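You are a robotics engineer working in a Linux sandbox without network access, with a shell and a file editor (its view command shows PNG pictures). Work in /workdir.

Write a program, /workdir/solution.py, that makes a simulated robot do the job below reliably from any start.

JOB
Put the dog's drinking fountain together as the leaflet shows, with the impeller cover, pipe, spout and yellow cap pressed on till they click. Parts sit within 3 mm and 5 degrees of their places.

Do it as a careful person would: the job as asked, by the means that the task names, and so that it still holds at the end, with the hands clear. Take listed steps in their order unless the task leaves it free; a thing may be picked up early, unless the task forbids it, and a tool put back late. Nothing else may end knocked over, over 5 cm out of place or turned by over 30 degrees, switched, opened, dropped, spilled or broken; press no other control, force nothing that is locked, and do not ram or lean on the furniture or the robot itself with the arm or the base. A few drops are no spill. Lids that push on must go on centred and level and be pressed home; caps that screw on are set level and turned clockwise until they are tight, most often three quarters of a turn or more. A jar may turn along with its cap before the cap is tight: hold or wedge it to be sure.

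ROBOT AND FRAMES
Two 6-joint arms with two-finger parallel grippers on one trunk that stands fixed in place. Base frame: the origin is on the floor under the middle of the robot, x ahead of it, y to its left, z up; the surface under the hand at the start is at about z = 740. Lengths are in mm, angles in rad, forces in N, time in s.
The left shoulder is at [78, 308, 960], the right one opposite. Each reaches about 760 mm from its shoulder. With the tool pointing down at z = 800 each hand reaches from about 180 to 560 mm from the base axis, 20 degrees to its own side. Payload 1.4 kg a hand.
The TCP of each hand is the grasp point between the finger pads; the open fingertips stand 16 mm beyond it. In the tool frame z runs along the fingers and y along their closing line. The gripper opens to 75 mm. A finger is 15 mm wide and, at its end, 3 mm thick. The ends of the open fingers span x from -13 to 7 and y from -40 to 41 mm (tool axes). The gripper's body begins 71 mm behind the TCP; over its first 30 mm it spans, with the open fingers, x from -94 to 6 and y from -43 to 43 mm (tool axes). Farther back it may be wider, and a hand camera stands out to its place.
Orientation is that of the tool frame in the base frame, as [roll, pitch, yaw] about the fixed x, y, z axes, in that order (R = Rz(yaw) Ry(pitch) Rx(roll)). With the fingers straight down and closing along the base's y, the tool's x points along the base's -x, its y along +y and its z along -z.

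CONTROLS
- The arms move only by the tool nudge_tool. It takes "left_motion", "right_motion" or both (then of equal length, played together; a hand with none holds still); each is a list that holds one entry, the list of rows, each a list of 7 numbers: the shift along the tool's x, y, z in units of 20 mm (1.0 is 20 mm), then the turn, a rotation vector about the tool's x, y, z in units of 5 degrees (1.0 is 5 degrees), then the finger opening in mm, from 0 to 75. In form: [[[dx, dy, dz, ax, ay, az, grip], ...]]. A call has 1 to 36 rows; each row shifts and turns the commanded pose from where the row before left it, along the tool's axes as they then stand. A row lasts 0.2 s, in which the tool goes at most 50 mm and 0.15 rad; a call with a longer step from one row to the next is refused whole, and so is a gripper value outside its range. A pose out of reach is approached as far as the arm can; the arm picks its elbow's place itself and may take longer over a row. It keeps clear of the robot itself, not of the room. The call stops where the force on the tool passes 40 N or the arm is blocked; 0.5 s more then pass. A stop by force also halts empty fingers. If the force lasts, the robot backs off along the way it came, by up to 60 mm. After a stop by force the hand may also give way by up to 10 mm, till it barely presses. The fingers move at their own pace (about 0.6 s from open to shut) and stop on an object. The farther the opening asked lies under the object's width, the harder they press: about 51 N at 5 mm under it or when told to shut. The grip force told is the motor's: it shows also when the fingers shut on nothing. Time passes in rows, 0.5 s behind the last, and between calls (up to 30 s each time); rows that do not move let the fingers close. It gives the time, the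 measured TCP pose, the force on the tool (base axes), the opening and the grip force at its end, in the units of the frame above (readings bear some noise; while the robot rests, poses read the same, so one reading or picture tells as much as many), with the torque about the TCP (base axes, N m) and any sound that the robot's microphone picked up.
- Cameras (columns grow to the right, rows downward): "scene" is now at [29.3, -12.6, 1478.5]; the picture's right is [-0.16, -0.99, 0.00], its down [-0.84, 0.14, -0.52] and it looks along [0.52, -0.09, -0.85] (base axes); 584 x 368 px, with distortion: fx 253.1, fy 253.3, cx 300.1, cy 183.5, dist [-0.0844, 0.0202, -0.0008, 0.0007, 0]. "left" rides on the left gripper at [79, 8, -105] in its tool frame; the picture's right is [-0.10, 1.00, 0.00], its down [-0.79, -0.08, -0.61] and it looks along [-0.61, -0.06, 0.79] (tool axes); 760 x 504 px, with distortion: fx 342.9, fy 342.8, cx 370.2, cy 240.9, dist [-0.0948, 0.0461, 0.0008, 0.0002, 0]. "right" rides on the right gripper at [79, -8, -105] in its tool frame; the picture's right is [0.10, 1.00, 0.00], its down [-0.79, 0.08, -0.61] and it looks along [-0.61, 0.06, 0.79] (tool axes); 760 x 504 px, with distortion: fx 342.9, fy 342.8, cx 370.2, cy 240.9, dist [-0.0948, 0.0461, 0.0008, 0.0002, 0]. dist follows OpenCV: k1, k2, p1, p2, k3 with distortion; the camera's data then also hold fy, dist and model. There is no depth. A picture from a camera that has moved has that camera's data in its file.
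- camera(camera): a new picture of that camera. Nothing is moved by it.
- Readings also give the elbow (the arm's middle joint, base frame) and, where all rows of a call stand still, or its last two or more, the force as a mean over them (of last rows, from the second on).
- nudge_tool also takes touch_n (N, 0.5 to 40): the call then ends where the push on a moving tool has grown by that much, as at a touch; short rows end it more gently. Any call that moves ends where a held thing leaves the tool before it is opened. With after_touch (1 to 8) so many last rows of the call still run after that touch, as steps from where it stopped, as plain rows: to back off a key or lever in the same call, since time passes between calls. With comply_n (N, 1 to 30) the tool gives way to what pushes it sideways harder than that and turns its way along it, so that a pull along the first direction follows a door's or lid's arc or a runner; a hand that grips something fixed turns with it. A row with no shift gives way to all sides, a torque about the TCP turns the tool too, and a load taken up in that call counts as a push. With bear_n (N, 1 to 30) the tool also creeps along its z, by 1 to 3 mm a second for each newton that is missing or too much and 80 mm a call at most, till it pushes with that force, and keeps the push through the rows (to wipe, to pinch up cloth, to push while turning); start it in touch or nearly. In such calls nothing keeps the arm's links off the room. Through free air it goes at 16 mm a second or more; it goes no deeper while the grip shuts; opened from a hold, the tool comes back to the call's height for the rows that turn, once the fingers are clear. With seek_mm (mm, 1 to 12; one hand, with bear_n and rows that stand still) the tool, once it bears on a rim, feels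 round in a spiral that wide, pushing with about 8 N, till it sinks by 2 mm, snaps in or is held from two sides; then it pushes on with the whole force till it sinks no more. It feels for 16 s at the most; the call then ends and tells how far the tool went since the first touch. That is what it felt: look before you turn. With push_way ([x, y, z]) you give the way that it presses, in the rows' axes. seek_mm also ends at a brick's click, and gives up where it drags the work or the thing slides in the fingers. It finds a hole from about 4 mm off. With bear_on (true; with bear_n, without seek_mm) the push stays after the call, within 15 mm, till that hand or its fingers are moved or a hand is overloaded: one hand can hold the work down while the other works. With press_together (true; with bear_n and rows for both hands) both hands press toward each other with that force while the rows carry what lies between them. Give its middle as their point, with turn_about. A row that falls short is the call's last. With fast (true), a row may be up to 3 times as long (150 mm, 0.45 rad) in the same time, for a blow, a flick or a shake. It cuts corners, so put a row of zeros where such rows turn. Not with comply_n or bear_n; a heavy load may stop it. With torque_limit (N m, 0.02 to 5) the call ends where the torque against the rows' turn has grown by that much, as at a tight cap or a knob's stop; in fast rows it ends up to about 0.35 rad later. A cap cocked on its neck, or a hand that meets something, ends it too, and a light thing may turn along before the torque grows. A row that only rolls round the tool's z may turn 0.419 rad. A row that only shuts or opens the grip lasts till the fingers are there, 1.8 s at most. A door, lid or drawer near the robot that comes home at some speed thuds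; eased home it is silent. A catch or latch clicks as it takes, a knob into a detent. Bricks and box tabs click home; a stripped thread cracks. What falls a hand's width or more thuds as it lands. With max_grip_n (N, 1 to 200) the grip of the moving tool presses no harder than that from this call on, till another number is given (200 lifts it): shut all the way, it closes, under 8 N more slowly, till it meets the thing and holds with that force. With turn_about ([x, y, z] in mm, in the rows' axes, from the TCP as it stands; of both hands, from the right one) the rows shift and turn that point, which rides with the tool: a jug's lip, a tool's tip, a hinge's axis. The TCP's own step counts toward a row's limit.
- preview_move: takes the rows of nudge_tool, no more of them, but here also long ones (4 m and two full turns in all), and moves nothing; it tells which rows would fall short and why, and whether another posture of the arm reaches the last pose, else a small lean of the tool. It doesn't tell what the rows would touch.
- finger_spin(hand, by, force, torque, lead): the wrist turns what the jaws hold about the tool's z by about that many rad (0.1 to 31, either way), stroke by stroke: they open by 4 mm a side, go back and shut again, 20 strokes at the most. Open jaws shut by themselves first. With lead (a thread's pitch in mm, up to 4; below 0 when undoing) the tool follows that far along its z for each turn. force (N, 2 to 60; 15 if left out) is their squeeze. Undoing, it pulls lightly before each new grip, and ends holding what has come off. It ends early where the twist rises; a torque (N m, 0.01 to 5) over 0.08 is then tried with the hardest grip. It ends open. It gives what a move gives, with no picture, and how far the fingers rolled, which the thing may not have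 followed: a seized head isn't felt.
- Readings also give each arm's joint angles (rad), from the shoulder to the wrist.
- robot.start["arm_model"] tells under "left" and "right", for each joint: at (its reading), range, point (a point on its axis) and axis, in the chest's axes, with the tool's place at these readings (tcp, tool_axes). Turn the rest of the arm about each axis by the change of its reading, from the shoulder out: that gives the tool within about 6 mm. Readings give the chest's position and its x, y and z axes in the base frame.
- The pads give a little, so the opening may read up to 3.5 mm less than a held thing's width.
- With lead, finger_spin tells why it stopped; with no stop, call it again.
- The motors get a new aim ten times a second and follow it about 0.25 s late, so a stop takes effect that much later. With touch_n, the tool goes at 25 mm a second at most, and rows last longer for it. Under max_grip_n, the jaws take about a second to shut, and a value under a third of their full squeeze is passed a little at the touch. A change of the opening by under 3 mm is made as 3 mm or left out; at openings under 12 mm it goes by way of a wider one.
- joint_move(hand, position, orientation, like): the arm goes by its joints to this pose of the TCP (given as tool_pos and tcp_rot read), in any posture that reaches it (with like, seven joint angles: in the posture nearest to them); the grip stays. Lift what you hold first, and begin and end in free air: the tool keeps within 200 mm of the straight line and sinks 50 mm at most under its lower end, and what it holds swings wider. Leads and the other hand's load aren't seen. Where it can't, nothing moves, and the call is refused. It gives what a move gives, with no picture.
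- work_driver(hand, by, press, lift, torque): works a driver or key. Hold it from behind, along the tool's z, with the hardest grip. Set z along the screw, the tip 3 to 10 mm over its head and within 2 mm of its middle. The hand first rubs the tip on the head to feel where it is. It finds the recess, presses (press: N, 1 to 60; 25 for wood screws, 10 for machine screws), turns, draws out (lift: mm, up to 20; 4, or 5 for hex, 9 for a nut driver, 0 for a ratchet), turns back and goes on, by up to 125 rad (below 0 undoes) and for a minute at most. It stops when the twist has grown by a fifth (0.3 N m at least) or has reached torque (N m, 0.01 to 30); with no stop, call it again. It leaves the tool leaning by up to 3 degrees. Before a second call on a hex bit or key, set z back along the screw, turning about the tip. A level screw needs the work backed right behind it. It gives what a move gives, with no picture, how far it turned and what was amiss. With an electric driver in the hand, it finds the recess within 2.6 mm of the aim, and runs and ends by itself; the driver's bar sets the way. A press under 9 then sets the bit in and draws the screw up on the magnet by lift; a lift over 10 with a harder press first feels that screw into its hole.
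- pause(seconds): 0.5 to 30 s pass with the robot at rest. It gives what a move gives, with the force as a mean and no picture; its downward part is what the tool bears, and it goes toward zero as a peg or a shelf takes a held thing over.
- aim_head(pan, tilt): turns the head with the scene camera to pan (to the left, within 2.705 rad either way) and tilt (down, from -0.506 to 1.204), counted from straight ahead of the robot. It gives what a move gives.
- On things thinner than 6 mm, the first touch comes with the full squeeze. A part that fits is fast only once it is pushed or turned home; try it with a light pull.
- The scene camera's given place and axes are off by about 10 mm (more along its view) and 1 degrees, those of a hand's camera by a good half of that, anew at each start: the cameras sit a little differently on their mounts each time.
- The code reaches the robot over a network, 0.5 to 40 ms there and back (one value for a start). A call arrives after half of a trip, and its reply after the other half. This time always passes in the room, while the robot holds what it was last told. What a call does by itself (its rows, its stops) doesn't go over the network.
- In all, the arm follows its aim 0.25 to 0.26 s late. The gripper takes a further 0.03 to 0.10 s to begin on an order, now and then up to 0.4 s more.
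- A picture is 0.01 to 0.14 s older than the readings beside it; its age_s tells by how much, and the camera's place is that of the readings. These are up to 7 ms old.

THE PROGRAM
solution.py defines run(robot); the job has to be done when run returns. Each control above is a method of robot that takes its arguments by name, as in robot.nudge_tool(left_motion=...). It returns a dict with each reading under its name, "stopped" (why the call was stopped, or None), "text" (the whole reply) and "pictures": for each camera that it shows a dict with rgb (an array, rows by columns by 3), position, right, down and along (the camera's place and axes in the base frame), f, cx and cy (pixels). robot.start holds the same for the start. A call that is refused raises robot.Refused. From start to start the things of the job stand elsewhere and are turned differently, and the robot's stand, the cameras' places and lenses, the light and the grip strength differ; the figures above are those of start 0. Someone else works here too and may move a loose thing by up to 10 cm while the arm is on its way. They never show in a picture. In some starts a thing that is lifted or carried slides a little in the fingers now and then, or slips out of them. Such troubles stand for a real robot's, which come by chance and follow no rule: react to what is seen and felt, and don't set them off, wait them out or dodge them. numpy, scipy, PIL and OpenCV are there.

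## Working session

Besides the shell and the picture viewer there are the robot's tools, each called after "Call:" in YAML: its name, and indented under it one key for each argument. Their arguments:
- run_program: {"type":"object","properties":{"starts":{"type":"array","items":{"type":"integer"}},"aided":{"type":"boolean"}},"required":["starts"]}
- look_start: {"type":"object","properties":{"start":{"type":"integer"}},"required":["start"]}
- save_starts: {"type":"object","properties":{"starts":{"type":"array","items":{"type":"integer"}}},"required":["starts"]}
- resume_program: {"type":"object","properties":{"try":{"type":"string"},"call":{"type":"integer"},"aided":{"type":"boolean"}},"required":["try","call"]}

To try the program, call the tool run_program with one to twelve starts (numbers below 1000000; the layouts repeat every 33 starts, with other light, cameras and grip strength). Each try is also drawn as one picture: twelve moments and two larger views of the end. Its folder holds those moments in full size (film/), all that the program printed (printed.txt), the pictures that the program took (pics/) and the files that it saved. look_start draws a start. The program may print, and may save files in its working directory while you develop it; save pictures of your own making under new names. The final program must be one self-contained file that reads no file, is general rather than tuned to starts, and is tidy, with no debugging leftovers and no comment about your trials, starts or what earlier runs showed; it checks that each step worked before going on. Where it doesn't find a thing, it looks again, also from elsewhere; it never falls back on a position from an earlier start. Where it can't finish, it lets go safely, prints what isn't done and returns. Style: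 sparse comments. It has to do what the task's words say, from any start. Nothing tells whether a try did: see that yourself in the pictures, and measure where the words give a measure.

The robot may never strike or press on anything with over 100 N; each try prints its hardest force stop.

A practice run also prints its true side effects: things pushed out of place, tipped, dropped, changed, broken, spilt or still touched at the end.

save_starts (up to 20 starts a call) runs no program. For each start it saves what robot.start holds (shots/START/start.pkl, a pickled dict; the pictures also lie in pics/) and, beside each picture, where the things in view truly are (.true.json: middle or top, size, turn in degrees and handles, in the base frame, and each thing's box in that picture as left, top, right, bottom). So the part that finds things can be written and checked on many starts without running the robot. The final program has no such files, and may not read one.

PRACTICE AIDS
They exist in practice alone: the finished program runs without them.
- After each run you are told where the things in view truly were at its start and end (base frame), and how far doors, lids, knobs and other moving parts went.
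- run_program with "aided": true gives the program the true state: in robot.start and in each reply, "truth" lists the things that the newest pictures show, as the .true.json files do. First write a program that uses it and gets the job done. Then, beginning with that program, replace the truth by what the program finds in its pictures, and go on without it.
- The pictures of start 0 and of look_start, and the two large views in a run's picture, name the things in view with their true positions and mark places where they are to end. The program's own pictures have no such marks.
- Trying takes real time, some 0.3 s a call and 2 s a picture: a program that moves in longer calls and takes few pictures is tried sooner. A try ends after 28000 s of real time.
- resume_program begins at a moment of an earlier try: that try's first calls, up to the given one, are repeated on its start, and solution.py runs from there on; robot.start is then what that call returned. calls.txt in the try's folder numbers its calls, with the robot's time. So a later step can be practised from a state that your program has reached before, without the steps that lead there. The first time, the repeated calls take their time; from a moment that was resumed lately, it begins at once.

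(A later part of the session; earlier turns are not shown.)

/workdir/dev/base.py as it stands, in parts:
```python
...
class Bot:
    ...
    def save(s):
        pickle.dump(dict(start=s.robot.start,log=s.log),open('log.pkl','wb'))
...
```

View /tmp/m1.png

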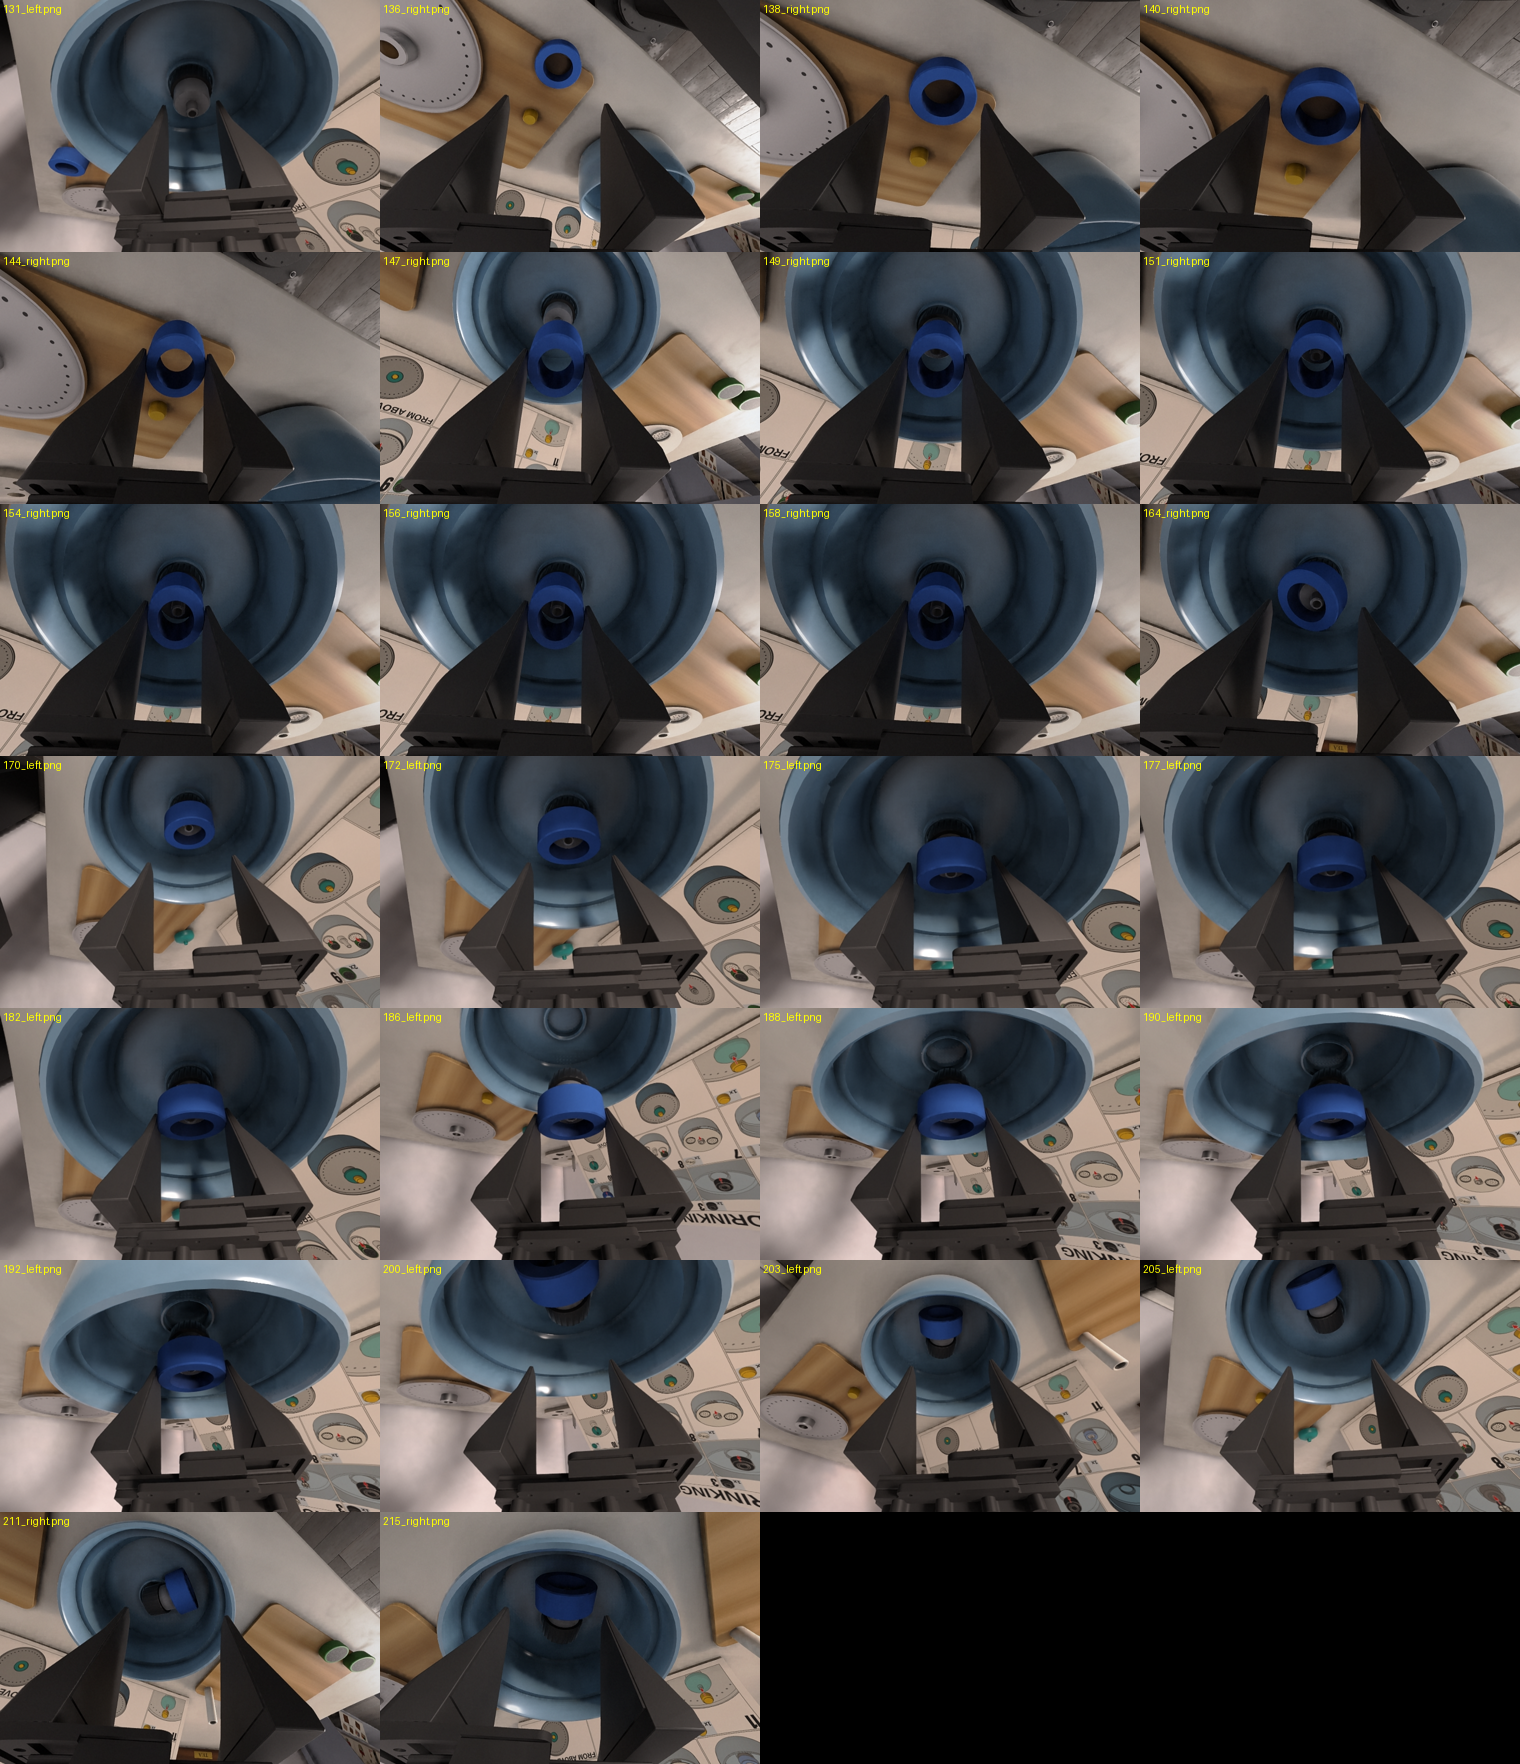

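View /tmp/m2.png

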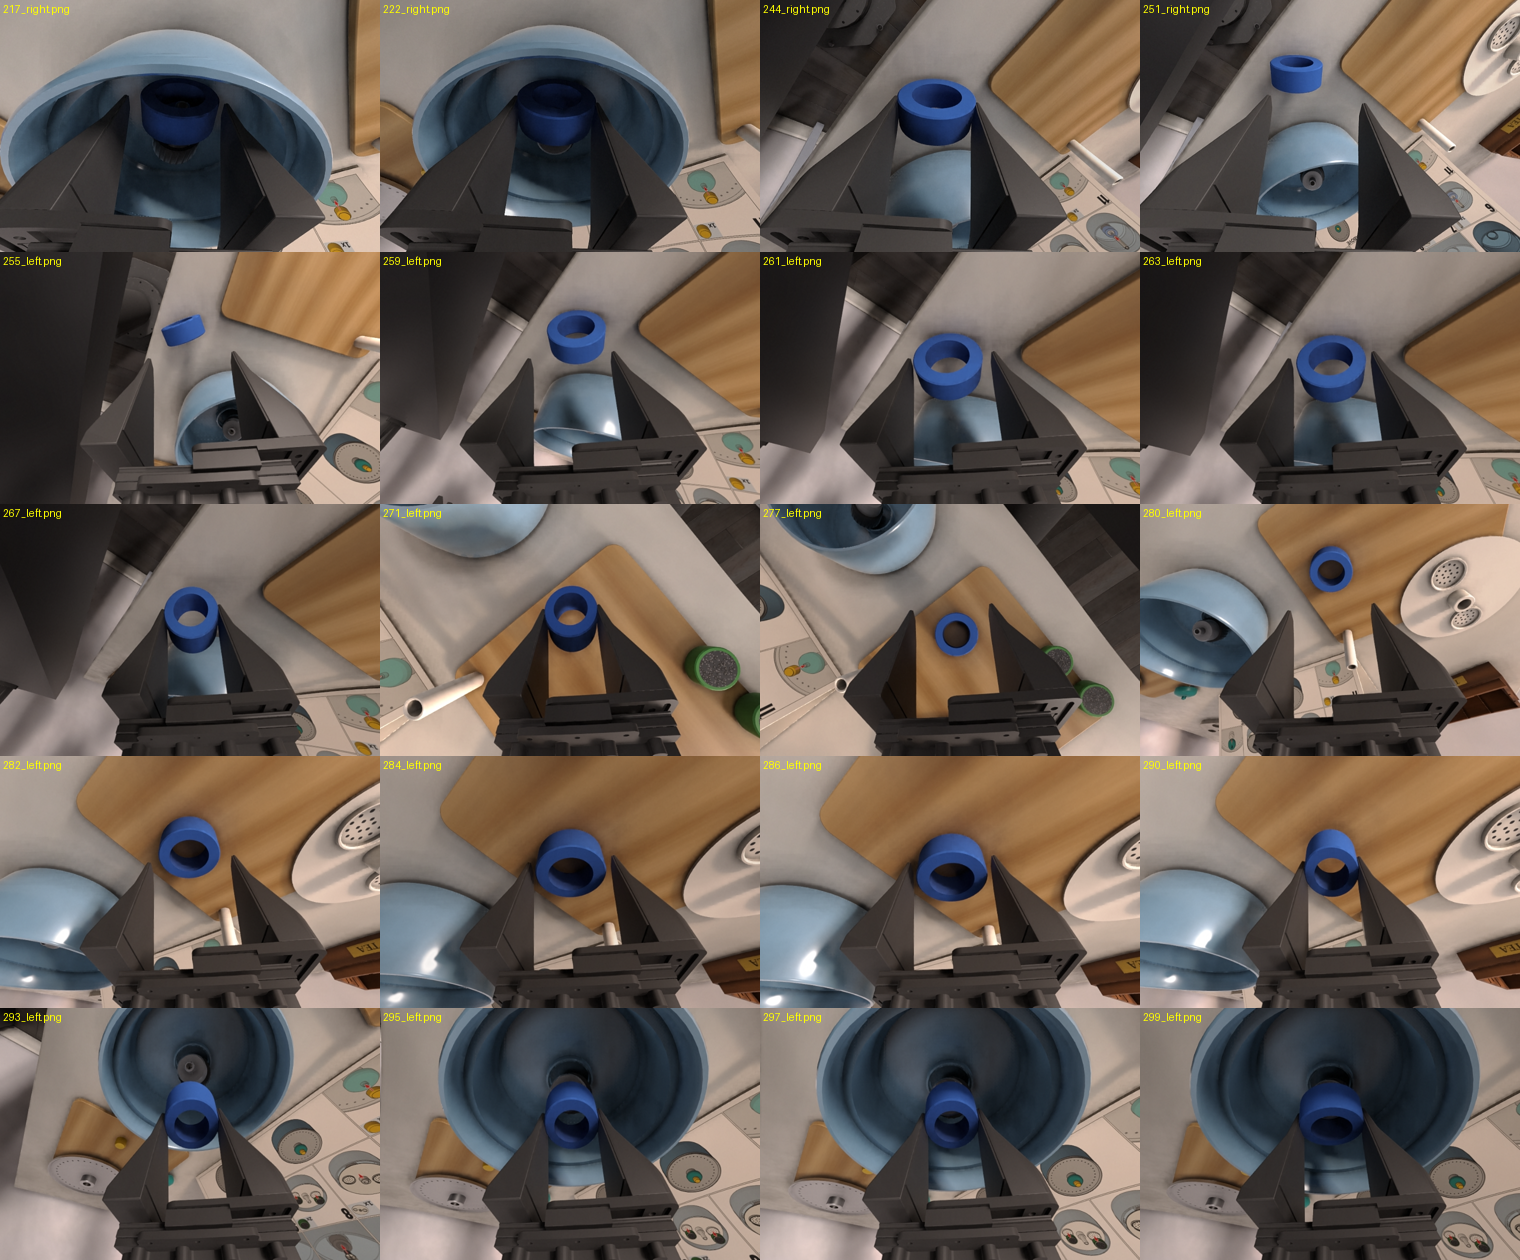

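View /tmp/m3.png

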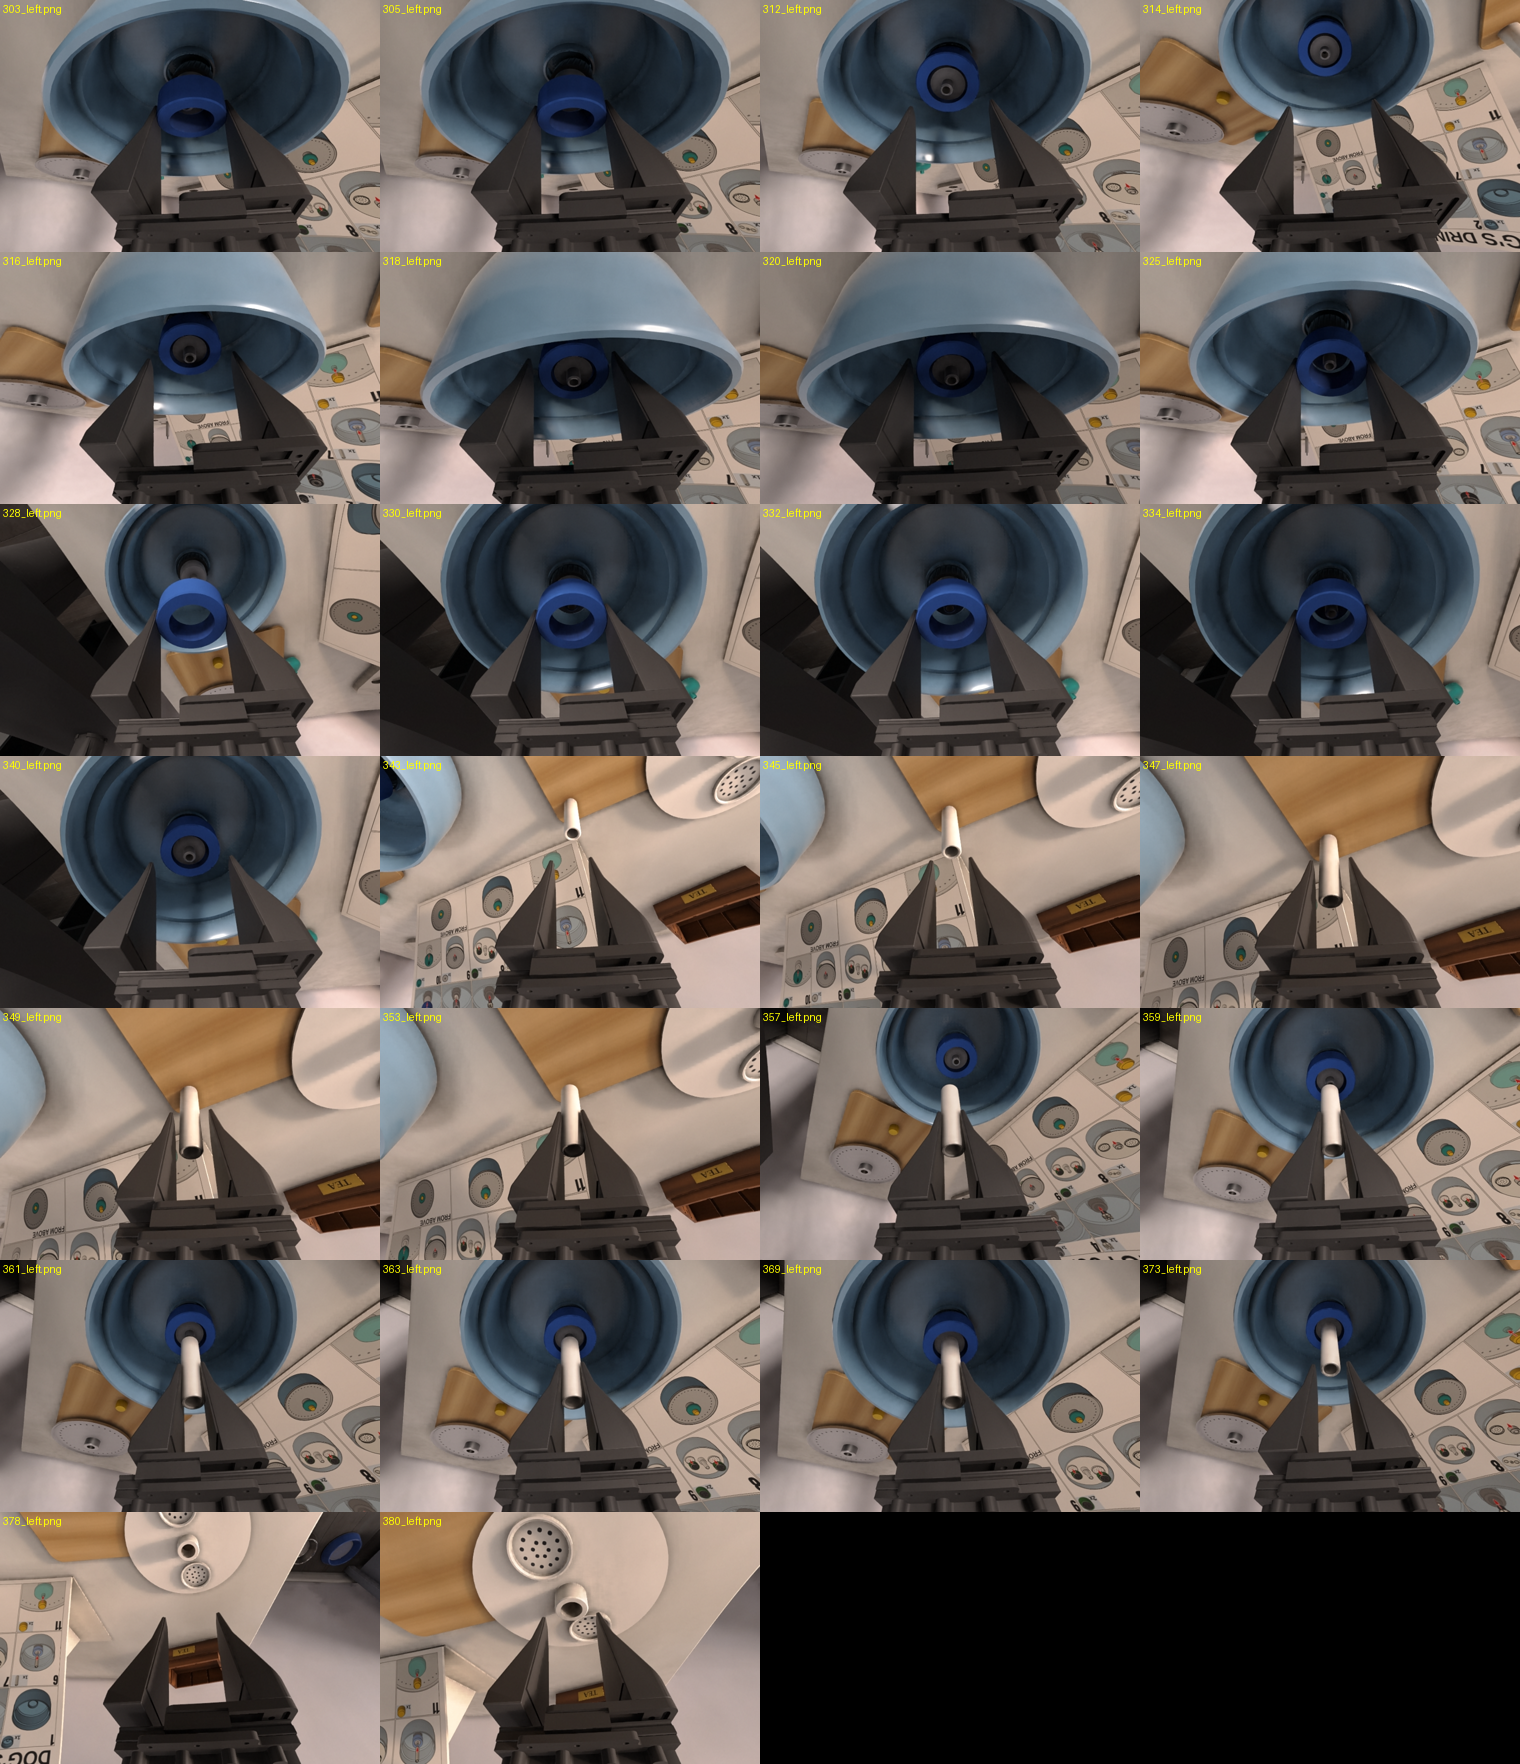

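Call:
run_program:
  starts: [1061,1062,1063,1064,1065,1066,1067,1068,1069,1070,1071,1072]

```text
start 1061: the program ran to its end; ended at 426 s after 389 calls; force stops 0; side effects: none; picture: runs/062_start1061/film.png
truly, at the start (base frame, mm): fountain basin middle [502.0, -106.0, 786.0], turned -88.0 degrees; pump motor middle [338.0, 63.0, 760.0], turned 27.0 degrees; pump impeller middle [401.0, 123.0, 763.0], turned -98.0 degrees; foam ring middle [342.0, -250.0, 759.0], turned 74.0 degrees; filter plate middle [516.0, 294.0, 761.0], turned -151.0 degrees; carbon filter middle [343.0, 334.0, 758.0], turned 74.0 degrees; carbon filter middle [321.0, 151.0, 756.0], turned -139.0 degrees; drinking dish middle [524.0, -487.0, 760.0], turned -159.0 degrees; impeller cover middle [499.0, 100.0, 764.0], turned 73.0 degrees; riser pipe middle [551.0, 91.0, 788.0], turned -92.0 degrees; dome spout middle [522.0, -292.0, 763.0], turned -92.0 degrees; spout cap middle [313.0, -416.0, 757.0], turned -40.0 degrees; drying board middle [424.0, -395.0, 744.0], turned -92.0 degrees; drying board middle [456.0, 205.0, 744.0], turned -92.0 degrees; leaflet middle [728.0, -110.0, 873.0], turned -89.0 degrees
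truly, at the end (base frame, mm): fountain basin middle [502.0, -106.0, 786.0], turned -88.0 degrees; filter plate middle [502.0, -106.0, 818.0], turned 172.0 degrees; carbon filter middle [553.0, -114.0, 819.0], turned -10.0 degrees; drinking dish middle [501.0, -106.0, 839.0], turned -111.0 degrees; dome spout middle [501.0, -106.0, 870.0], turned 26.0 degrees; spout cap middle [501.0, -106.0, 884.0], turned -75.0 degrees; drying board middle [424.0, -395.0, 744.0], turned -92.0 degrees; drying board middle [456.0, 205.0, 744.0], turned -92.0 degrees

start 1062: the program ran to its end; ended at 434 s after 399 calls; force stops 0; side effects: none; picture: runs/062_start1062/film.png
truly, at the start (base frame, mm): fountain basin middle [487.0, -74.0, 786.0], turned 173.0 degrees; pump motor middle [370.0, 84.0, 760.0], turned -151.0 degrees; pump impeller middle [501.0, 80.0, 763.0], turned 117.0 degrees; foam ring middle [417.0, -234.0, 760.0], turned 177.0 degrees; filter plate middle [543.0, 238.0, 761.0], turned -93.0 degrees; carbon filter middle [418.0, 319.0, 758.0], turned 173.0 degrees; carbon filter middle [403.0, 237.0, 758.0], turned 9.0 degrees; drinking dish middle [593.0, -455.0, 760.0], turned -72.0 degrees; impeller cover middle [554.0, 78.0, 764.0], turned 10.0 degrees; riser pipe middle [604.0, 84.0, 788.0], turned -93.0 degrees; dome spout middle [403.0, -372.0, 763.0], turned 34.0 degrees; spout cap middle [532.0, -308.0, 757.0], turned 126.0 degrees; drying board middle [511.0, 200.0, 744.0], turned -93.0 degrees; drying board middle [504.0, -367.0, 744.0], turned -85.0 degrees
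truly, at the end (base frame, mm): fountain basin middle [487.0, -74.0, 786.0], turned 173.0 degrees; filter plate middle [488.0, -74.0, 818.0], turned -135.0 degrees; carbon filter middle [451.0, -112.0, 819.0], turned 130.0 degrees; carbon filter middle [525.0, -37.0, 819.0], turned -13.0 degrees; drinking dish middle [488.0, -74.0, 839.0], turned -24.0 degrees; riser pipe middle [488.0, -74.0, 830.0], turned -113.0 degrees; dome spout middle [488.0, -74.0, 870.0], turned 102.0 degrees; spout cap middle [488.0, -74.0, 884.0], turned 166.0 degrees; drying board middle [504.0, -367.0, 744.0], turned -85.0 degrees; drying board middle [511.0, 200.0, 744.0], turned -93.0 degrees

start 1063: the program ran to its end; ended at 451 s after 438 calls; force stops 0; side effects: none; picture: runs/062_start1063/film.png
truly, at the start (base frame, mm): fountain basin middle [440.0, -66.0, 786.0], turned -91.0 degrees; pump motor middle [319.0, 142.0, 763.0], turned 0.0 degrees; pump impeller middle [353.0, 90.0, 763.0], turned 76.0 degrees; foam ring middle [370.0, -229.0, 760.0], turned -151.0 degrees; filter plate middle [503.0, 255.0, 761.0], turned -170.0 degrees; carbon filter middle [299.0, 328.0, 757.0], turned -143.0 degrees; carbon filter middle [336.0, 244.0, 758.0], turned -96.0 degrees; drinking dish middle [506.0, -422.0, 761.0], turned 94.0 degrees; impeller cover middle [410.0, 76.0, 764.0], turned -91.0 degrees; riser pipe middle [475.0, 74.0, 788.0], turned -91.0 degrees; dome spout middle [521.0, -261.0, 761.0], turned -119.0 degrees; spout cap middle [280.0, -333.0, 757.0], turned 83.0 degrees; drying board middle [378.0, 186.0, 744.0], turned -91.0 degrees; drying board middle [389.0, -370.0, 744.0], turned -90.0 degrees; leaflet middle [679.0, -85.0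, 873.0], turned -90.0 degrees
truly, at the end (base frame, mm): fountain basin middle [440.0, -66.0, 786.0], turned -91.0 degrees; filter plate middle [440.0, -65.0, 818.0], turned 162.0 degrees; carbon filter middle [391.0, -49.0, 819.0], turned 109.0 degrees; carbon filter middle [490.0, -82.0, 819.0], turned -95.0 degrees; drinking dish middle [439.0, -65.0, 839.0], turned 140.0 degrees; riser pipe middle [440.0, -66.0, 830.0], turned -116.0 degrees; dome spout middle [440.0, -66.0, 870.0], turned -93.0 degrees; spout cap middle [440.0, -66.0, 884.0], turned 101.0 degrees; drying board middle [389.0, -370.0, 744.0], turned -90.0 degrees; drying board middle [378.0, 186.0, 744.0], turned -91.0 degrees

start 1064: the program ran to its end; ended at 473 s after 427 calls; force stops 0; side effects: none; picture: runs/062_start1064/film.png
truly, at the start (base frame, mm): fountain basin middle [438.0, -145.0, 786.0], turned -89.0 degrees; pump motor middle [309.0, 125.0, 760.0], turned -38.0 degrees; pump impeller middle [372.0, 98.0, 763.0], turned -65.0 degrees; foam ring middle [315.0, -399.0, 761.0], turned -129.0 degrees; filter plate middle [541.0, 286.0, 761.0], turned 156.0 degrees; carbon filter middle [481.0, 148.0, 758.0], turned 127.0 degrees; carbon filter middle [369.0, 236.0, 758.0], turned -102.0 degrees; drinking dish middle [512.0, -493.0, 762.0], turned -82.0 degrees; impeller cover middle [404.0, 141.0, 764.0], turned 5.0 degrees; riser pipe middle [542.0, 86.0, 788.0], turned -102.0 degrees; dome spout middle [533.0, -321.0, 763.0], turned -90.0 degrees; spout cap middle [275.0, -300.0, 748.0], turned -105.0 degrees; drying board middle [439.0, -427.0, 744.0], turned -90.0 degrees; drying board middle [467.0, 215.0, 744.0], turned -102.0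 degrees; leaflet middle [729.0, -135.0, 873.0], turned -90.0 degrees
truly, at the end (base frame, mm): fountain basin middle [438.0, -145.0, 786.0], turned -89.0 degrees; filter plate middle [439.0, -146.0, 818.0], turned 120.0 degrees; carbon filter middle [413.0, -100.0, 819.0], turned -150.0 degrees; drinking dish middle [438.0, -146.0, 839.0], turned -45.0 degrees; riser pipe middle [439.0, -145.0, 830.0], turned -121.0 degrees; dome spout middle [439.0, -145.0, 870.0], turned 14.0 degrees; spout cap middle [439.0, -145.0, 884.0], turned -34.0 degrees; drying board middle [439.0, -427.0, 744.0], turned -90.0 degrees; drying board middle [467.0, 215.0, 744.0], turned -102.0 degrees

start 1065: the program ran to its end; ended at 456 s after 424 calls; force stops 0; side effects: none; picture: runs/062_start1065/film.png
truly, at the start (base frame, mm): fountain basin middle [404.0, -129.0, 786.0], turned 169.0 degrees; pump motor middle [321.0, 32.0, 759.0], turned 23.0 degrees; pump impeller middle [324.0, 371.0, 750.0], turned -49.0 degrees; foam ring middle [364.0, -479.0, 761.0], turned -128.0 degrees; filter plate middle [472.0, 292.0, 761.0], turned -2.0 degrees; carbon filter middle [330.0, 217.0, 758.0], turned -12.0 degrees; carbon filter middle [344.0, 155.0, 758.0], turned -83.0 degrees; drinking dish middle [551.0, -552.0, 760.0], turned 133.0 degrees; impeller cover middle [491.0, 62.0, 764.0], turned -83.0 degrees; riser pipe middle [555.0, 70.0, 788.0], turned -83.0 degrees; dome spout middle [406.0, -353.0, 763.0], turned -129.0 degrees; spout cap middle [487.0, -378.0, 757.0], turned 60.0 degrees; drying board middle [443.0, 167.0, 744.0], turned -83.0 degrees; drying board middle [450.0, -465.0, 744.0], turned -93.0 degrees; leaflet middle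 [718.0, -180.0, 873.0], turned -96.0 degrees
truly, at the end (base frame, mm): fountain basin middle [408.0, -123.0, 786.0], turned 170.0 degrees; filter plate middle [407.0, -123.0, 818.0], turned -43.0 degrees; carbon filter middle [369.0, -87.0, 819.0], turned -38.0 degrees; carbon filter middle [445.0, -158.0, 820.0], turned -147.0 degrees; drinking dish middle [407.0, -123.0, 839.0], turned -162.0 degrees; riser pipe middle [407.0, -123.0, 830.0], turned -131.0 degrees; dome spout middle [407.0, -123.0, 870.0], turned -87.0 degrees; spout cap middle [407.0, -123.0, 884.0], turned 109.0 degrees; drying board middle [450.0, -465.0, 744.0], turned -93.0 degrees; drying board middle [443.0, 167.0, 744.0], turned -83.0 degrees

start 1066: the program ran to its end; ended at 492 s after 496 calls; force stops 0; side effects: none; picture: runs/062_start1066/film.png
truly, at the start (base frame, mm): fountain basin middle [498.0, -131.0, 786.0], turned -102.0 degrees; pump motor middle [346.0, 52.0, 763.0], turned 131.0 degrees; pump impeller middle [411.0, 62.0, 763.0], turned -86.0 degrees; foam ring middle [360.0, -357.0, 760.0], turned 105.0 degrees; filter plate middle [525.0, 221.0, 761.0], turned -86.0 degrees; carbon filter middle [366.0, 267.0, 758.0], turned -172.0 degrees; carbon filter middle [379.0, 168.0, 758.0], turned 170.0 degrees; drinking dish middle [455.0, -561.0, 762.0], turned 160.0 degrees; impeller cover middle [471.0, 65.0, 764.0], turned -86.0 degrees; riser pipe middle [536.0, 69.0, 788.0], turned -86.0 degrees; dome spout middle [444.0, -380.0, 763.0], turned -97.0 degrees; spout cap middle [507.0, -383.0, 757.0], turned -169.0 degrees; drying board middle [429.0, 173.0, 744.0], turned -86.0 degrees
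truly, at the end (base frame, mm): fountain basin middle [498.0, -131.0, 786.0], turned -102.0 degrees; filter plate middle [499.0, -132.0, 818.0], turned -129.0 degrees; carbon filter middle [532.0, -92.0, 819.0], turned 158.0 degrees; drinking dish middle [499.0, -131.0, 839.0], turned -154.0 degrees; riser pipe middle [498.0, -132.0, 830.0], turned -105.0 degrees; dome spout middle [498.0, -132.0, 870.0], turned -35.0 degrees; spout cap middle [498.0, -132.0, 884.0], turned -146.0 degrees; drying board middle [481.0, -477.0, 744.0], turned -87.0 degrees; drying board middle [429.0, 173.0, 744.0], turned -86.0 degrees

start 1067: the program ran to its end; ended at 469 s after 471 calls; force stops 0; side effects: none; picture: runs/062_start1067/film.png
truly, at the start (base frame, mm): fountain basin middle [464.0, -137.0, 786.0], turned -90.0 degrees; pump motor middle [292.0, 65.0, 763.0], turned -118.0 degrees; pump impeller middle [312.0, 168.0, 763.0], turned -159.0 degrees; foam ring middle [259.0, -384.0, 759.0], turned -33.0 degrees; filter plate middle [441.0, 255.0, 761.0], turned 102.0 degrees; carbon filter middle [360.0, 101.0, 758.0], turned 83.0 degrees; carbon filter middle [285.0, 265.0, 758.0], turned -75.0 degrees; drinking dish middle [419.0, -459.0, 762.0], turned -90.0 degrees; impeller cover middle [450.0, 59.0, 764.0], turned 1.0 degrees; riser pipe middle [490.0, 59.0, 788.0], turned -84.0 degrees; dome spout middle [514.0, -308.0, 763.0], turned 158.0 degrees; spout cap middle [360.0, -307.0, 757.0], turned -180.0 degrees; drying board middle [379.0, 158.0, 744.0], turned -84.0 degrees; drying board middle [393.0, -423.0, 744.0], turned -90.0 degrees; leaflet middle [685.0, -163.0, 873.0], turned -91.0 degrees
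truly, at the end (base frame, mm): fountain basin middle [464.0, -138.0, 786.0], turned -90.0 degrees; filter plate middle [463.0, -138.0, 818.0], turned 57.0 degrees; drinking dish middle [464.0, -138.0, 839.0], turned -52.0 degrees; riser pipe middle [464.0, -138.0, 830.0], turned -91.0 degrees; dome spout middle [464.0, -138.0, 870.0], turned 170.0 degrees; spout cap middle [464.0, -138.0, 884.0], turned -135.0 degrees; drying board middle [393.0, -423.0, 744.0], turned -90.0 degrees; drying board middle [379.0, 158.0, 744.0], turned -84.0 degrees

start 1068: the program ran to its end; ended at 440 s after 410 calls; force stops 0; side effects: none; picture: runs/062_start1068/film.png
truly, at the start (base frame, mm): fountain basin middle [468.0, -39.0, 786.0], turned -87.0 degrees; pump motor middle [375.0, 147.0, 763.0], turned -90.0 degrees; pump impeller middle [329.0, 200.0, 763.0], turned -178.0 degrees; foam ring middle [402.0, -208.0, 761.0], turned -90.0 degrees; filter plate middle [512.0, 291.0, 761.0], turned 10.0 degrees; carbon filter middle [317.0, 375.0, 758.0], turned 161.0 degrees; carbon filter middle [309.0, 306.0, 758.0], turned 103.0 degrees; drinking dish middle [491.0, -407.0, 762.0], turned 170.0 degrees; impeller cover middle [484.0, 114.0, 760.0], turned -172.0 degrees; riser pipe middle [537.0, 156.0, 788.0], turned -88.0 degrees; dome spout middle [539.0, -220.0, 763.0], turned -85.0 degrees; spout cap middle [484.0, -231.0, 757.0], turned -166.0 degrees; drying board middle [434.0, 263.0, 744.0], turned -88.0 degrees; drying board middle [454.0, -334.0, 744.0], turned -85.0 degrees
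truly, at the end (base frame, mm): fountain basin middle [468.0, -39.0, 786.0], turned -87.0 degrees; filter plate middle [469.0, -39.0, 818.0], turned -29.0 degrees; carbon filter middle [423.0, -14.0, 819.0], turned 90.0 degrees; carbon filter middle [514.0, -65.0, 819.0], turned 12.0 degrees; drinking dish middle [469.0, -39.0, 839.0], turned -150.0 degrees; riser pipe middle [469.0, -39.0, 830.0], turned -109.0 degrees; dome spout middle [469.0, -39.0, 870.0], turned -71.0 degrees; spout cap middle [469.0, -39.0, 884.0], turned -156.0 degrees; drying board middle [454.0, -334.0, 744.0], turned -85.0 degrees; drying board middle [434.0, 263.0, 744.0], turned -88.0 degrees

start 1069: the program ran to its end; ended at 439 s after 413 calls; force stops 0; side effects: none; picture: runs/062_start1069/film.png
truly, at the start (base frame, mm): fountain basin middle [491.0, -123.0, 786.0], turned -77.0 degrees; pump motor middle [383.0, 41.0, 763.0], turned 162.0 degrees; pump impeller middle [368.0, 101.0, 763.0], turned 124.0 degrees; foam ring middle [386.0, -322.0, 761.0], turned -104.0 degrees; filter plate middle [570.0, 235.0, 761.0], turned 169.0 degrees; carbon filter middle [364.0, 293.0, 756.0], turned 92.0 degrees; carbon filter middle [362.0, 169.0, 758.0], turned -29.0 degrees; drinking dish middle [435.0, -552.0, 762.0], turned 86.0 degrees; impeller cover middle [493.0, 35.0, 764.0], turned -92.0 degrees; riser pipe middle [558.0, 33.0, 788.0], turned -92.0 degrees; spout cap middle [448.0, -312.0, 757.0], turned 167.0 degrees; drying board middle [450.0, -440.0, 744.0], turned -104.0 degrees; drying board middle [462.0, 147.0, 744.0], turned -92.0 degrees; leaflet middle [734.0, -136.0, 873.0], turned -90.0 degrees
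truly, at the end (base frame, mm): fountain basin middle [491.0, -123.0, 786.0], turned -77.0 degrees; filter plate middle [491.0, -123.0, 818.0], turned 127.0 degrees; carbon filter middle [461.0, -82.0, 819.0], turned -9.0 degrees; carbon filter middle [523.0, -165.0, 819.0], turned -60.0 degrees; drinking dish middle [491.0, -124.0, 839.0], turned 143.0 degrees; riser pipe middle [491.0, -123.0, 830.0], turned -105.0 degrees; dome spout middle [491.0, -123.0, 870.0], turned -75.0 degrees; spout cap middle [491.0, -123.0, 884.0], turned -164.0 degrees; drying board middle [450.0, -440.0, 744.0], turned -104.0 degrees; drying board middle [462.0, 147.0, 744.0], turned -92.0 degrees

start 1070: the program ran to its end; ended at 518 s after 522 calls; force stops 0; side effects: none; picture: runs/062_start1070/film.png
truly, at the start (base frame, mm): fountain basin middle [556.0, -75.0, 786.0], turned -91.0 degrees; pump motor middle [350.0, 127.0, 760.0], turned -116.0 degrees; pump impeller middle [447.0, 74.0, 763.0], turned 89.0 degrees; foam ring middle [362.0, -345.0, 761.0], turned 22.0 degrees; filter plate middle [550.0, 340.0, 761.0], turned 35.0 degrees; carbon filter middle [550.0, 171.0, 758.0], turned 109.0 degrees; carbon filter middle [355.0, 226.0, 756.0], turned 49.0 degrees; drinking dish middle [533.0, -462.0, 762.0], turned -142.0 degrees; impeller cover middle [520.0, 98.0, 764.0], turned -90.0 degrees; riser pipe middle [585.0, 97.0, 788.0], turned -90.0 degrees; dome spout middle [515.0, -233.0, 761.0], turned 112.0 degrees; spout cap middle [410.0, -313.0, 757.0], turned 6.0 degrees; drying board middle [486.0, 208.0, 744.0], turned -90.0 degrees; drying board middle [501.0, -390.0, 744.0], turned -70.0 degrees
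truly, at the end (base frame, mm): fountain basin middle [556.0, -75.0, 786.0], turned -91.0 degrees; filter plate middle [556.0, -75.0, 818.0], turned -4.0 degrees; carbon filter middle [608.0, -78.0, 819.0], turned 53.0 degrees; drinking dish middle [557.0, -75.0, 839.0], turned -103.0 degrees; dome spout middle [556.0, -75.0, 870.0], turned 52.0 degrees; spout cap middle [556.0, -75.0, 884.0], turned 27.0 degrees; drying board middle [501.0, -390.0, 744.0], turned -70.0 degrees; drying board middle [486.0, 208.0, 744.0], turned -90.0 degrees

start 1071: the program ran to its end; ended at 478 s after 473 calls; force stops 0; side effects: none; picture: runs/062_start1071/film.png
truly, at the start (base frame, mm): fountain basin middle [513.0, -201.0, 786.0], turned -103.0 degrees; pump motor middle [416.0, -47.0, 760.0], turned -41.0 degrees; pump impeller middle [548.0, 18.0, 763.0], turned 116.0 degrees; foam ring middle [402.0, -394.0, 758.0], turned -70.0 degrees; filter plate middle [623.0, 211.0, 761.0], turned -162.0 degrees; carbon filter middle [413.0, 244.0, 755.0], turned -33.0 degrees; carbon filter middle [416.0, 116.0, 758.0], turned -36.0 degrees; drinking dish middle [614.0, -565.0, 761.0], turned 147.0 degrees; impeller cover middle [465.0, 21.0, 764.0], turned -88.0 degrees; riser pipe middle [639.0, -10.0, 788.0], turned -90.0 degrees; dome spout middle [676.0, -359.0, 760.0], turned 91.0 degrees; spout cap middle [441.0, -488.0, 757.0], turned 70.0 degrees; drying board middle [539.0, -470.0, 744.0], turned -90.0 degrees
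truly, at the end (base frame, mm): fountain basin middle [513.0, -201.0, 786.0], turned -103.0 degrees; filter plate middle [514.0, -201.0, 818.0], turned 152.0 degrees; carbon filter middle [468.0, -177.0, 819.0], turned -100.0 degrees; carbon filter middle [559.0, -225.0, 820.0], turned -77.0 degrees; drinking dish middle [514.0, -201.0, 839.0], turned -172.0 degrees; riser pipe middle [514.0, -200.0, 830.0], turned -97.0 degrees; dome spout middle [514.0, -200.0, 870.0], turned 103.0 degrees; spout cap middle [514.0, -200.0, 884.0], turned 100.0 degrees; drying board middle [539.0, -470.0, 744.0], turned -90.0 degrees

start 1072: the program ran to its end; ended at 556 s after 555 calls; force stops 0; side effects: none; picture: runs/062_start1072/film.png
truly, at the start (base frame, mm): fountain basin middle [359.0, -27.0, 786.0], turned -174.0 degrees; pump motor middle [321.0, 130.0, 763.0], turned -79.0 degrees; pump impeller middle [321.0, 362.0, 763.0], turned 103.0 degrees; foam ring middle [259.0, -242.0, 761.0], turned -84.0 degrees; filter plate middle [477.0, 353.0, 761.0], turned -51.0 degrees; carbon filter middle [251.0, 305.0, 756.0], turned 38.0 degrees; carbon filter middle [306.0, 192.0, 758.0], turned -95.0 degrees; drinking dish middle [312.0, -420.0, 762.0], turned -132.0 degrees; impeller cover middle [332.0, 259.0, 764.0], turned 178.0 degrees; riser pipe middle [514.0, 161.0, 788.0], turned -79.0 degrees; dome spout middle [452.0, -211.0, 763.0], turned -27.0 degrees; spout cap middle [485.0, -370.0, 757.0], turned -38.0 degrees; drying board middle [395.0, 251.0, 744.0], turned -79.0 degrees; drying board middle [359.0, -332.0, 744.0], turned -84.0 degrees; leaflet middle [655.0, -9.0, 873.0], turned -90.0 degrees
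truly, at the end (base frame, mm): fountain basin middle [359.0, -26.0, 786.0], turned -174.0 degrees; filter plate middle [360.0, -27.0, 818.0], turned -104.0 degrees; carbon filter middle [348.0, -77.0, 819.0], turned 33.0 degrees; carbon filter middle [373.0, 24.0, 819.0], turned -125.0 degrees; drinking dish middle [359.0, -27.0, 839.0], turned -63.0 degrees; riser pipe middle [360.0, -27.0, 830.0], turned -50.0 degrees; dome spout middle [360.0, -27.0, 870.0], turned -40.0 degrees; spout cap middle [360.0, -27.0, 884.0], turned 24.0 degrees; drying board middle [359.0, -332.0, 744.0], turned -84.0 degrees; drying board middle [395.0, 251.0, 744.0], turned -79.0 degrees
```

```bash
cd /workdir && cmp solution.py dev/final_p27.py && echo same; for d in runs/062_*; do echo "$d printed: $(wc -c < $d/printed.txt) $(head -c 300 $d/printed.txt)"; done; ls dev /tmp/*.py; ls runs/062_start1067/pics | head -8; ls runs/062_start1067/film
```

```text
same
runs/062_start1061 printed: 0 
runs/062_start1062 printed: 0 
runs/062_start1063 printed: 0 
runs/062_start1064 printed: 0 
runs/062_start1065 printed: 0 
runs/062_start1066 printed: 0 
runs/062_start1067 printed: 0 
runs/062_start1068 printed: 0 
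runs/062_start1069 printed: 0 
runs/062_start1070 printed: 0 
runs/062_start1071 printed: 0 
runs/062_start1072 printed: 0 
/tmp/mont.py

dev:
__pycache__
ba.py
ba2.py
base.py
build.sh
e1.py
e2.py
e3.py
e4.py
e5.py
e6.py
exp.sh
exp_head.py
final_p21.py
final_p24.py
final_p26.py
final_p27.py
h_cap.py
head.py
kin.py
layouts.py
layouts2.py
lg.sh
lib.py
mk.sh
mkx.py
mock.py
mont.py
p1.py
p10.py
p11.py
p11b.py
p12.py
p12b.py
p13.py
p13b.py
p14.py
p15.py
p16.py
p17.py
p18.py
p19.py
p2.py
p20.py
p22.py
p23.py
p24.py
p25.py
p25_loose.py
p26.py
p3.py
p4.py
p5.py
p6.py
p7.py
p8.py
p9.py
peek.py
pics.py
rep.sh
replay.py
ring.sh
seg.sh
shapes0.py
shapes1.py
sm.py
src_p10
src_p13
src_p15
src_p18
src_p20
src_p21
src_p23
src_p24
src_p26
src_p27
src_p7
src_p9
sub.py
t1.py
t10.py
t100.py
t101.py
t102.py
t103.py
t104.py
t105.py
t106.py
t107.py
t108.py
t109.py
t11.py
t110.py
t111.py
t112.py
t113.py
t114.py
t115.py
t116.py
t117.py
t118.py
t119.py
t12.py
t120.py
t13.py
t14.py
t2.py
t20.py
t21.py
t22.py
t23.py
t24.py
t25.py
t26.py
t27.py
t3.py
t30.py
t31.py
t32.py
t33.py
t34.py
t35.py
t36.py
t37.py
t38.py
t39.py
t4.py
t40.py
t41.py
t42.py
t43.py
t44.py
t45.py
t46.py
t47.py
t48.py
t49.py
t5.py
t50.py
t6.py
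t60.py
t61.py
t62.py
t63.py
t64.py
t65.py
t66.py
t67.py
t68.py
t69.py
t7.py
t70.py
t71.py
t72.py
t73.py
t74.py
t75.py
t8.py
t80.py
t81.py
t82.py
t83.py
t84.py
t9.py
t90.py
t91.py
t92.py
truth.py
unused.py
vis.py
wig.txt
x1.py
z_debug.py
z_ring.py
000_left.json
000_left.png
000_right.json
000_right.png
000_scene.json
000_scene.png
004_right.json
004_right.png
00_0s.png
01_22s.png
02_68s.png
03_91s.png
04_116s.png
05_140s.png
06_176s.png
07_208s.png
08_260s.png
09_322s.png
10_382s.png
11_469s.png
```

```bash
cd /workdir && cat > /tmp/hid.py <<'EOF'
import sys,glob,os,re
import numpy as np,cv2
from PIL import Image,ImageDraw
runs=sorted(glob.glob('runs/%s_*'%sys.argv[1]))
def blobs(m,least):
    n,l,s,c=cv2.connectedComponentsWithStats(cv2.morphologyEx(m.astype(np.uint8),cv2.MORPH_CLOSE,np.ones((5,5))))
    return [(s[i,4],c[i]) for i in range(1,n) if s[i,4]>least]
tiles=[]
for d in runs:
    fs=[f for f in sorted(glob.glob(d+'/pics/*.png')) if 'scene' not in f]
    ring=[];filt=[]
    for f in fs:
        a=cv2.imread(f);h=cv2.cvtColor(cv2.GaussianBlur(a,(5,5),0),cv2.COLOR_BGR2HSV).astype(int)
        b=blobs((h[...,0]>105)&(h[...,0]<125)&(h[...,1]>165)&(h[...,2]>35),1800)
        if b: ring.append((f,max(b,key=lambda x:x[0])))
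        g=blobs((h[...,0]>40)&(h[...,0]<75)&(h[...,1]>90)&(h[...,2]>25),250)
        if len(g)>=2: filt.append((f,g))
    def crop(f,c,r):
        p=Image.open(f).convert('RGB').crop((int(c[0]-r),int(c[1]-r),int(c[0]+r),int(c[1]+r))).resize((250,250))
        p=p.point(lambda v:255*(v/255)**.7);ImageDraw.Draw(p).text((3,3),d[-4:]+' '+os.path.basename(f),fill=(255,255,0));return p
    big=[r for r in ring if r[1][0]>3000]
    f,(ar,c)=big[-1]; tiles.append(crop(f,c,130))
    big=[x for x in filt if sorted(b[0] for b in x[1])[-1]>900]
    f,g=big[-1]; g=sorted(g,key=lambda x:-x[0])[:2]; tiles.append(crop(f,(g[0][1]+g[1][1])/2,230))
n=6;m=(len(tiles)+n-1)//n
im=Image.new('RGB',(250*n,250*m))
for i,t in enumerate(tiles): im.paste(t,(i%n*250,i//n*250))
im.save(sys.argv[2])
EOF
python /tmp/hid.py 062 /tmp/h62.png
```

```text
(no output)
```

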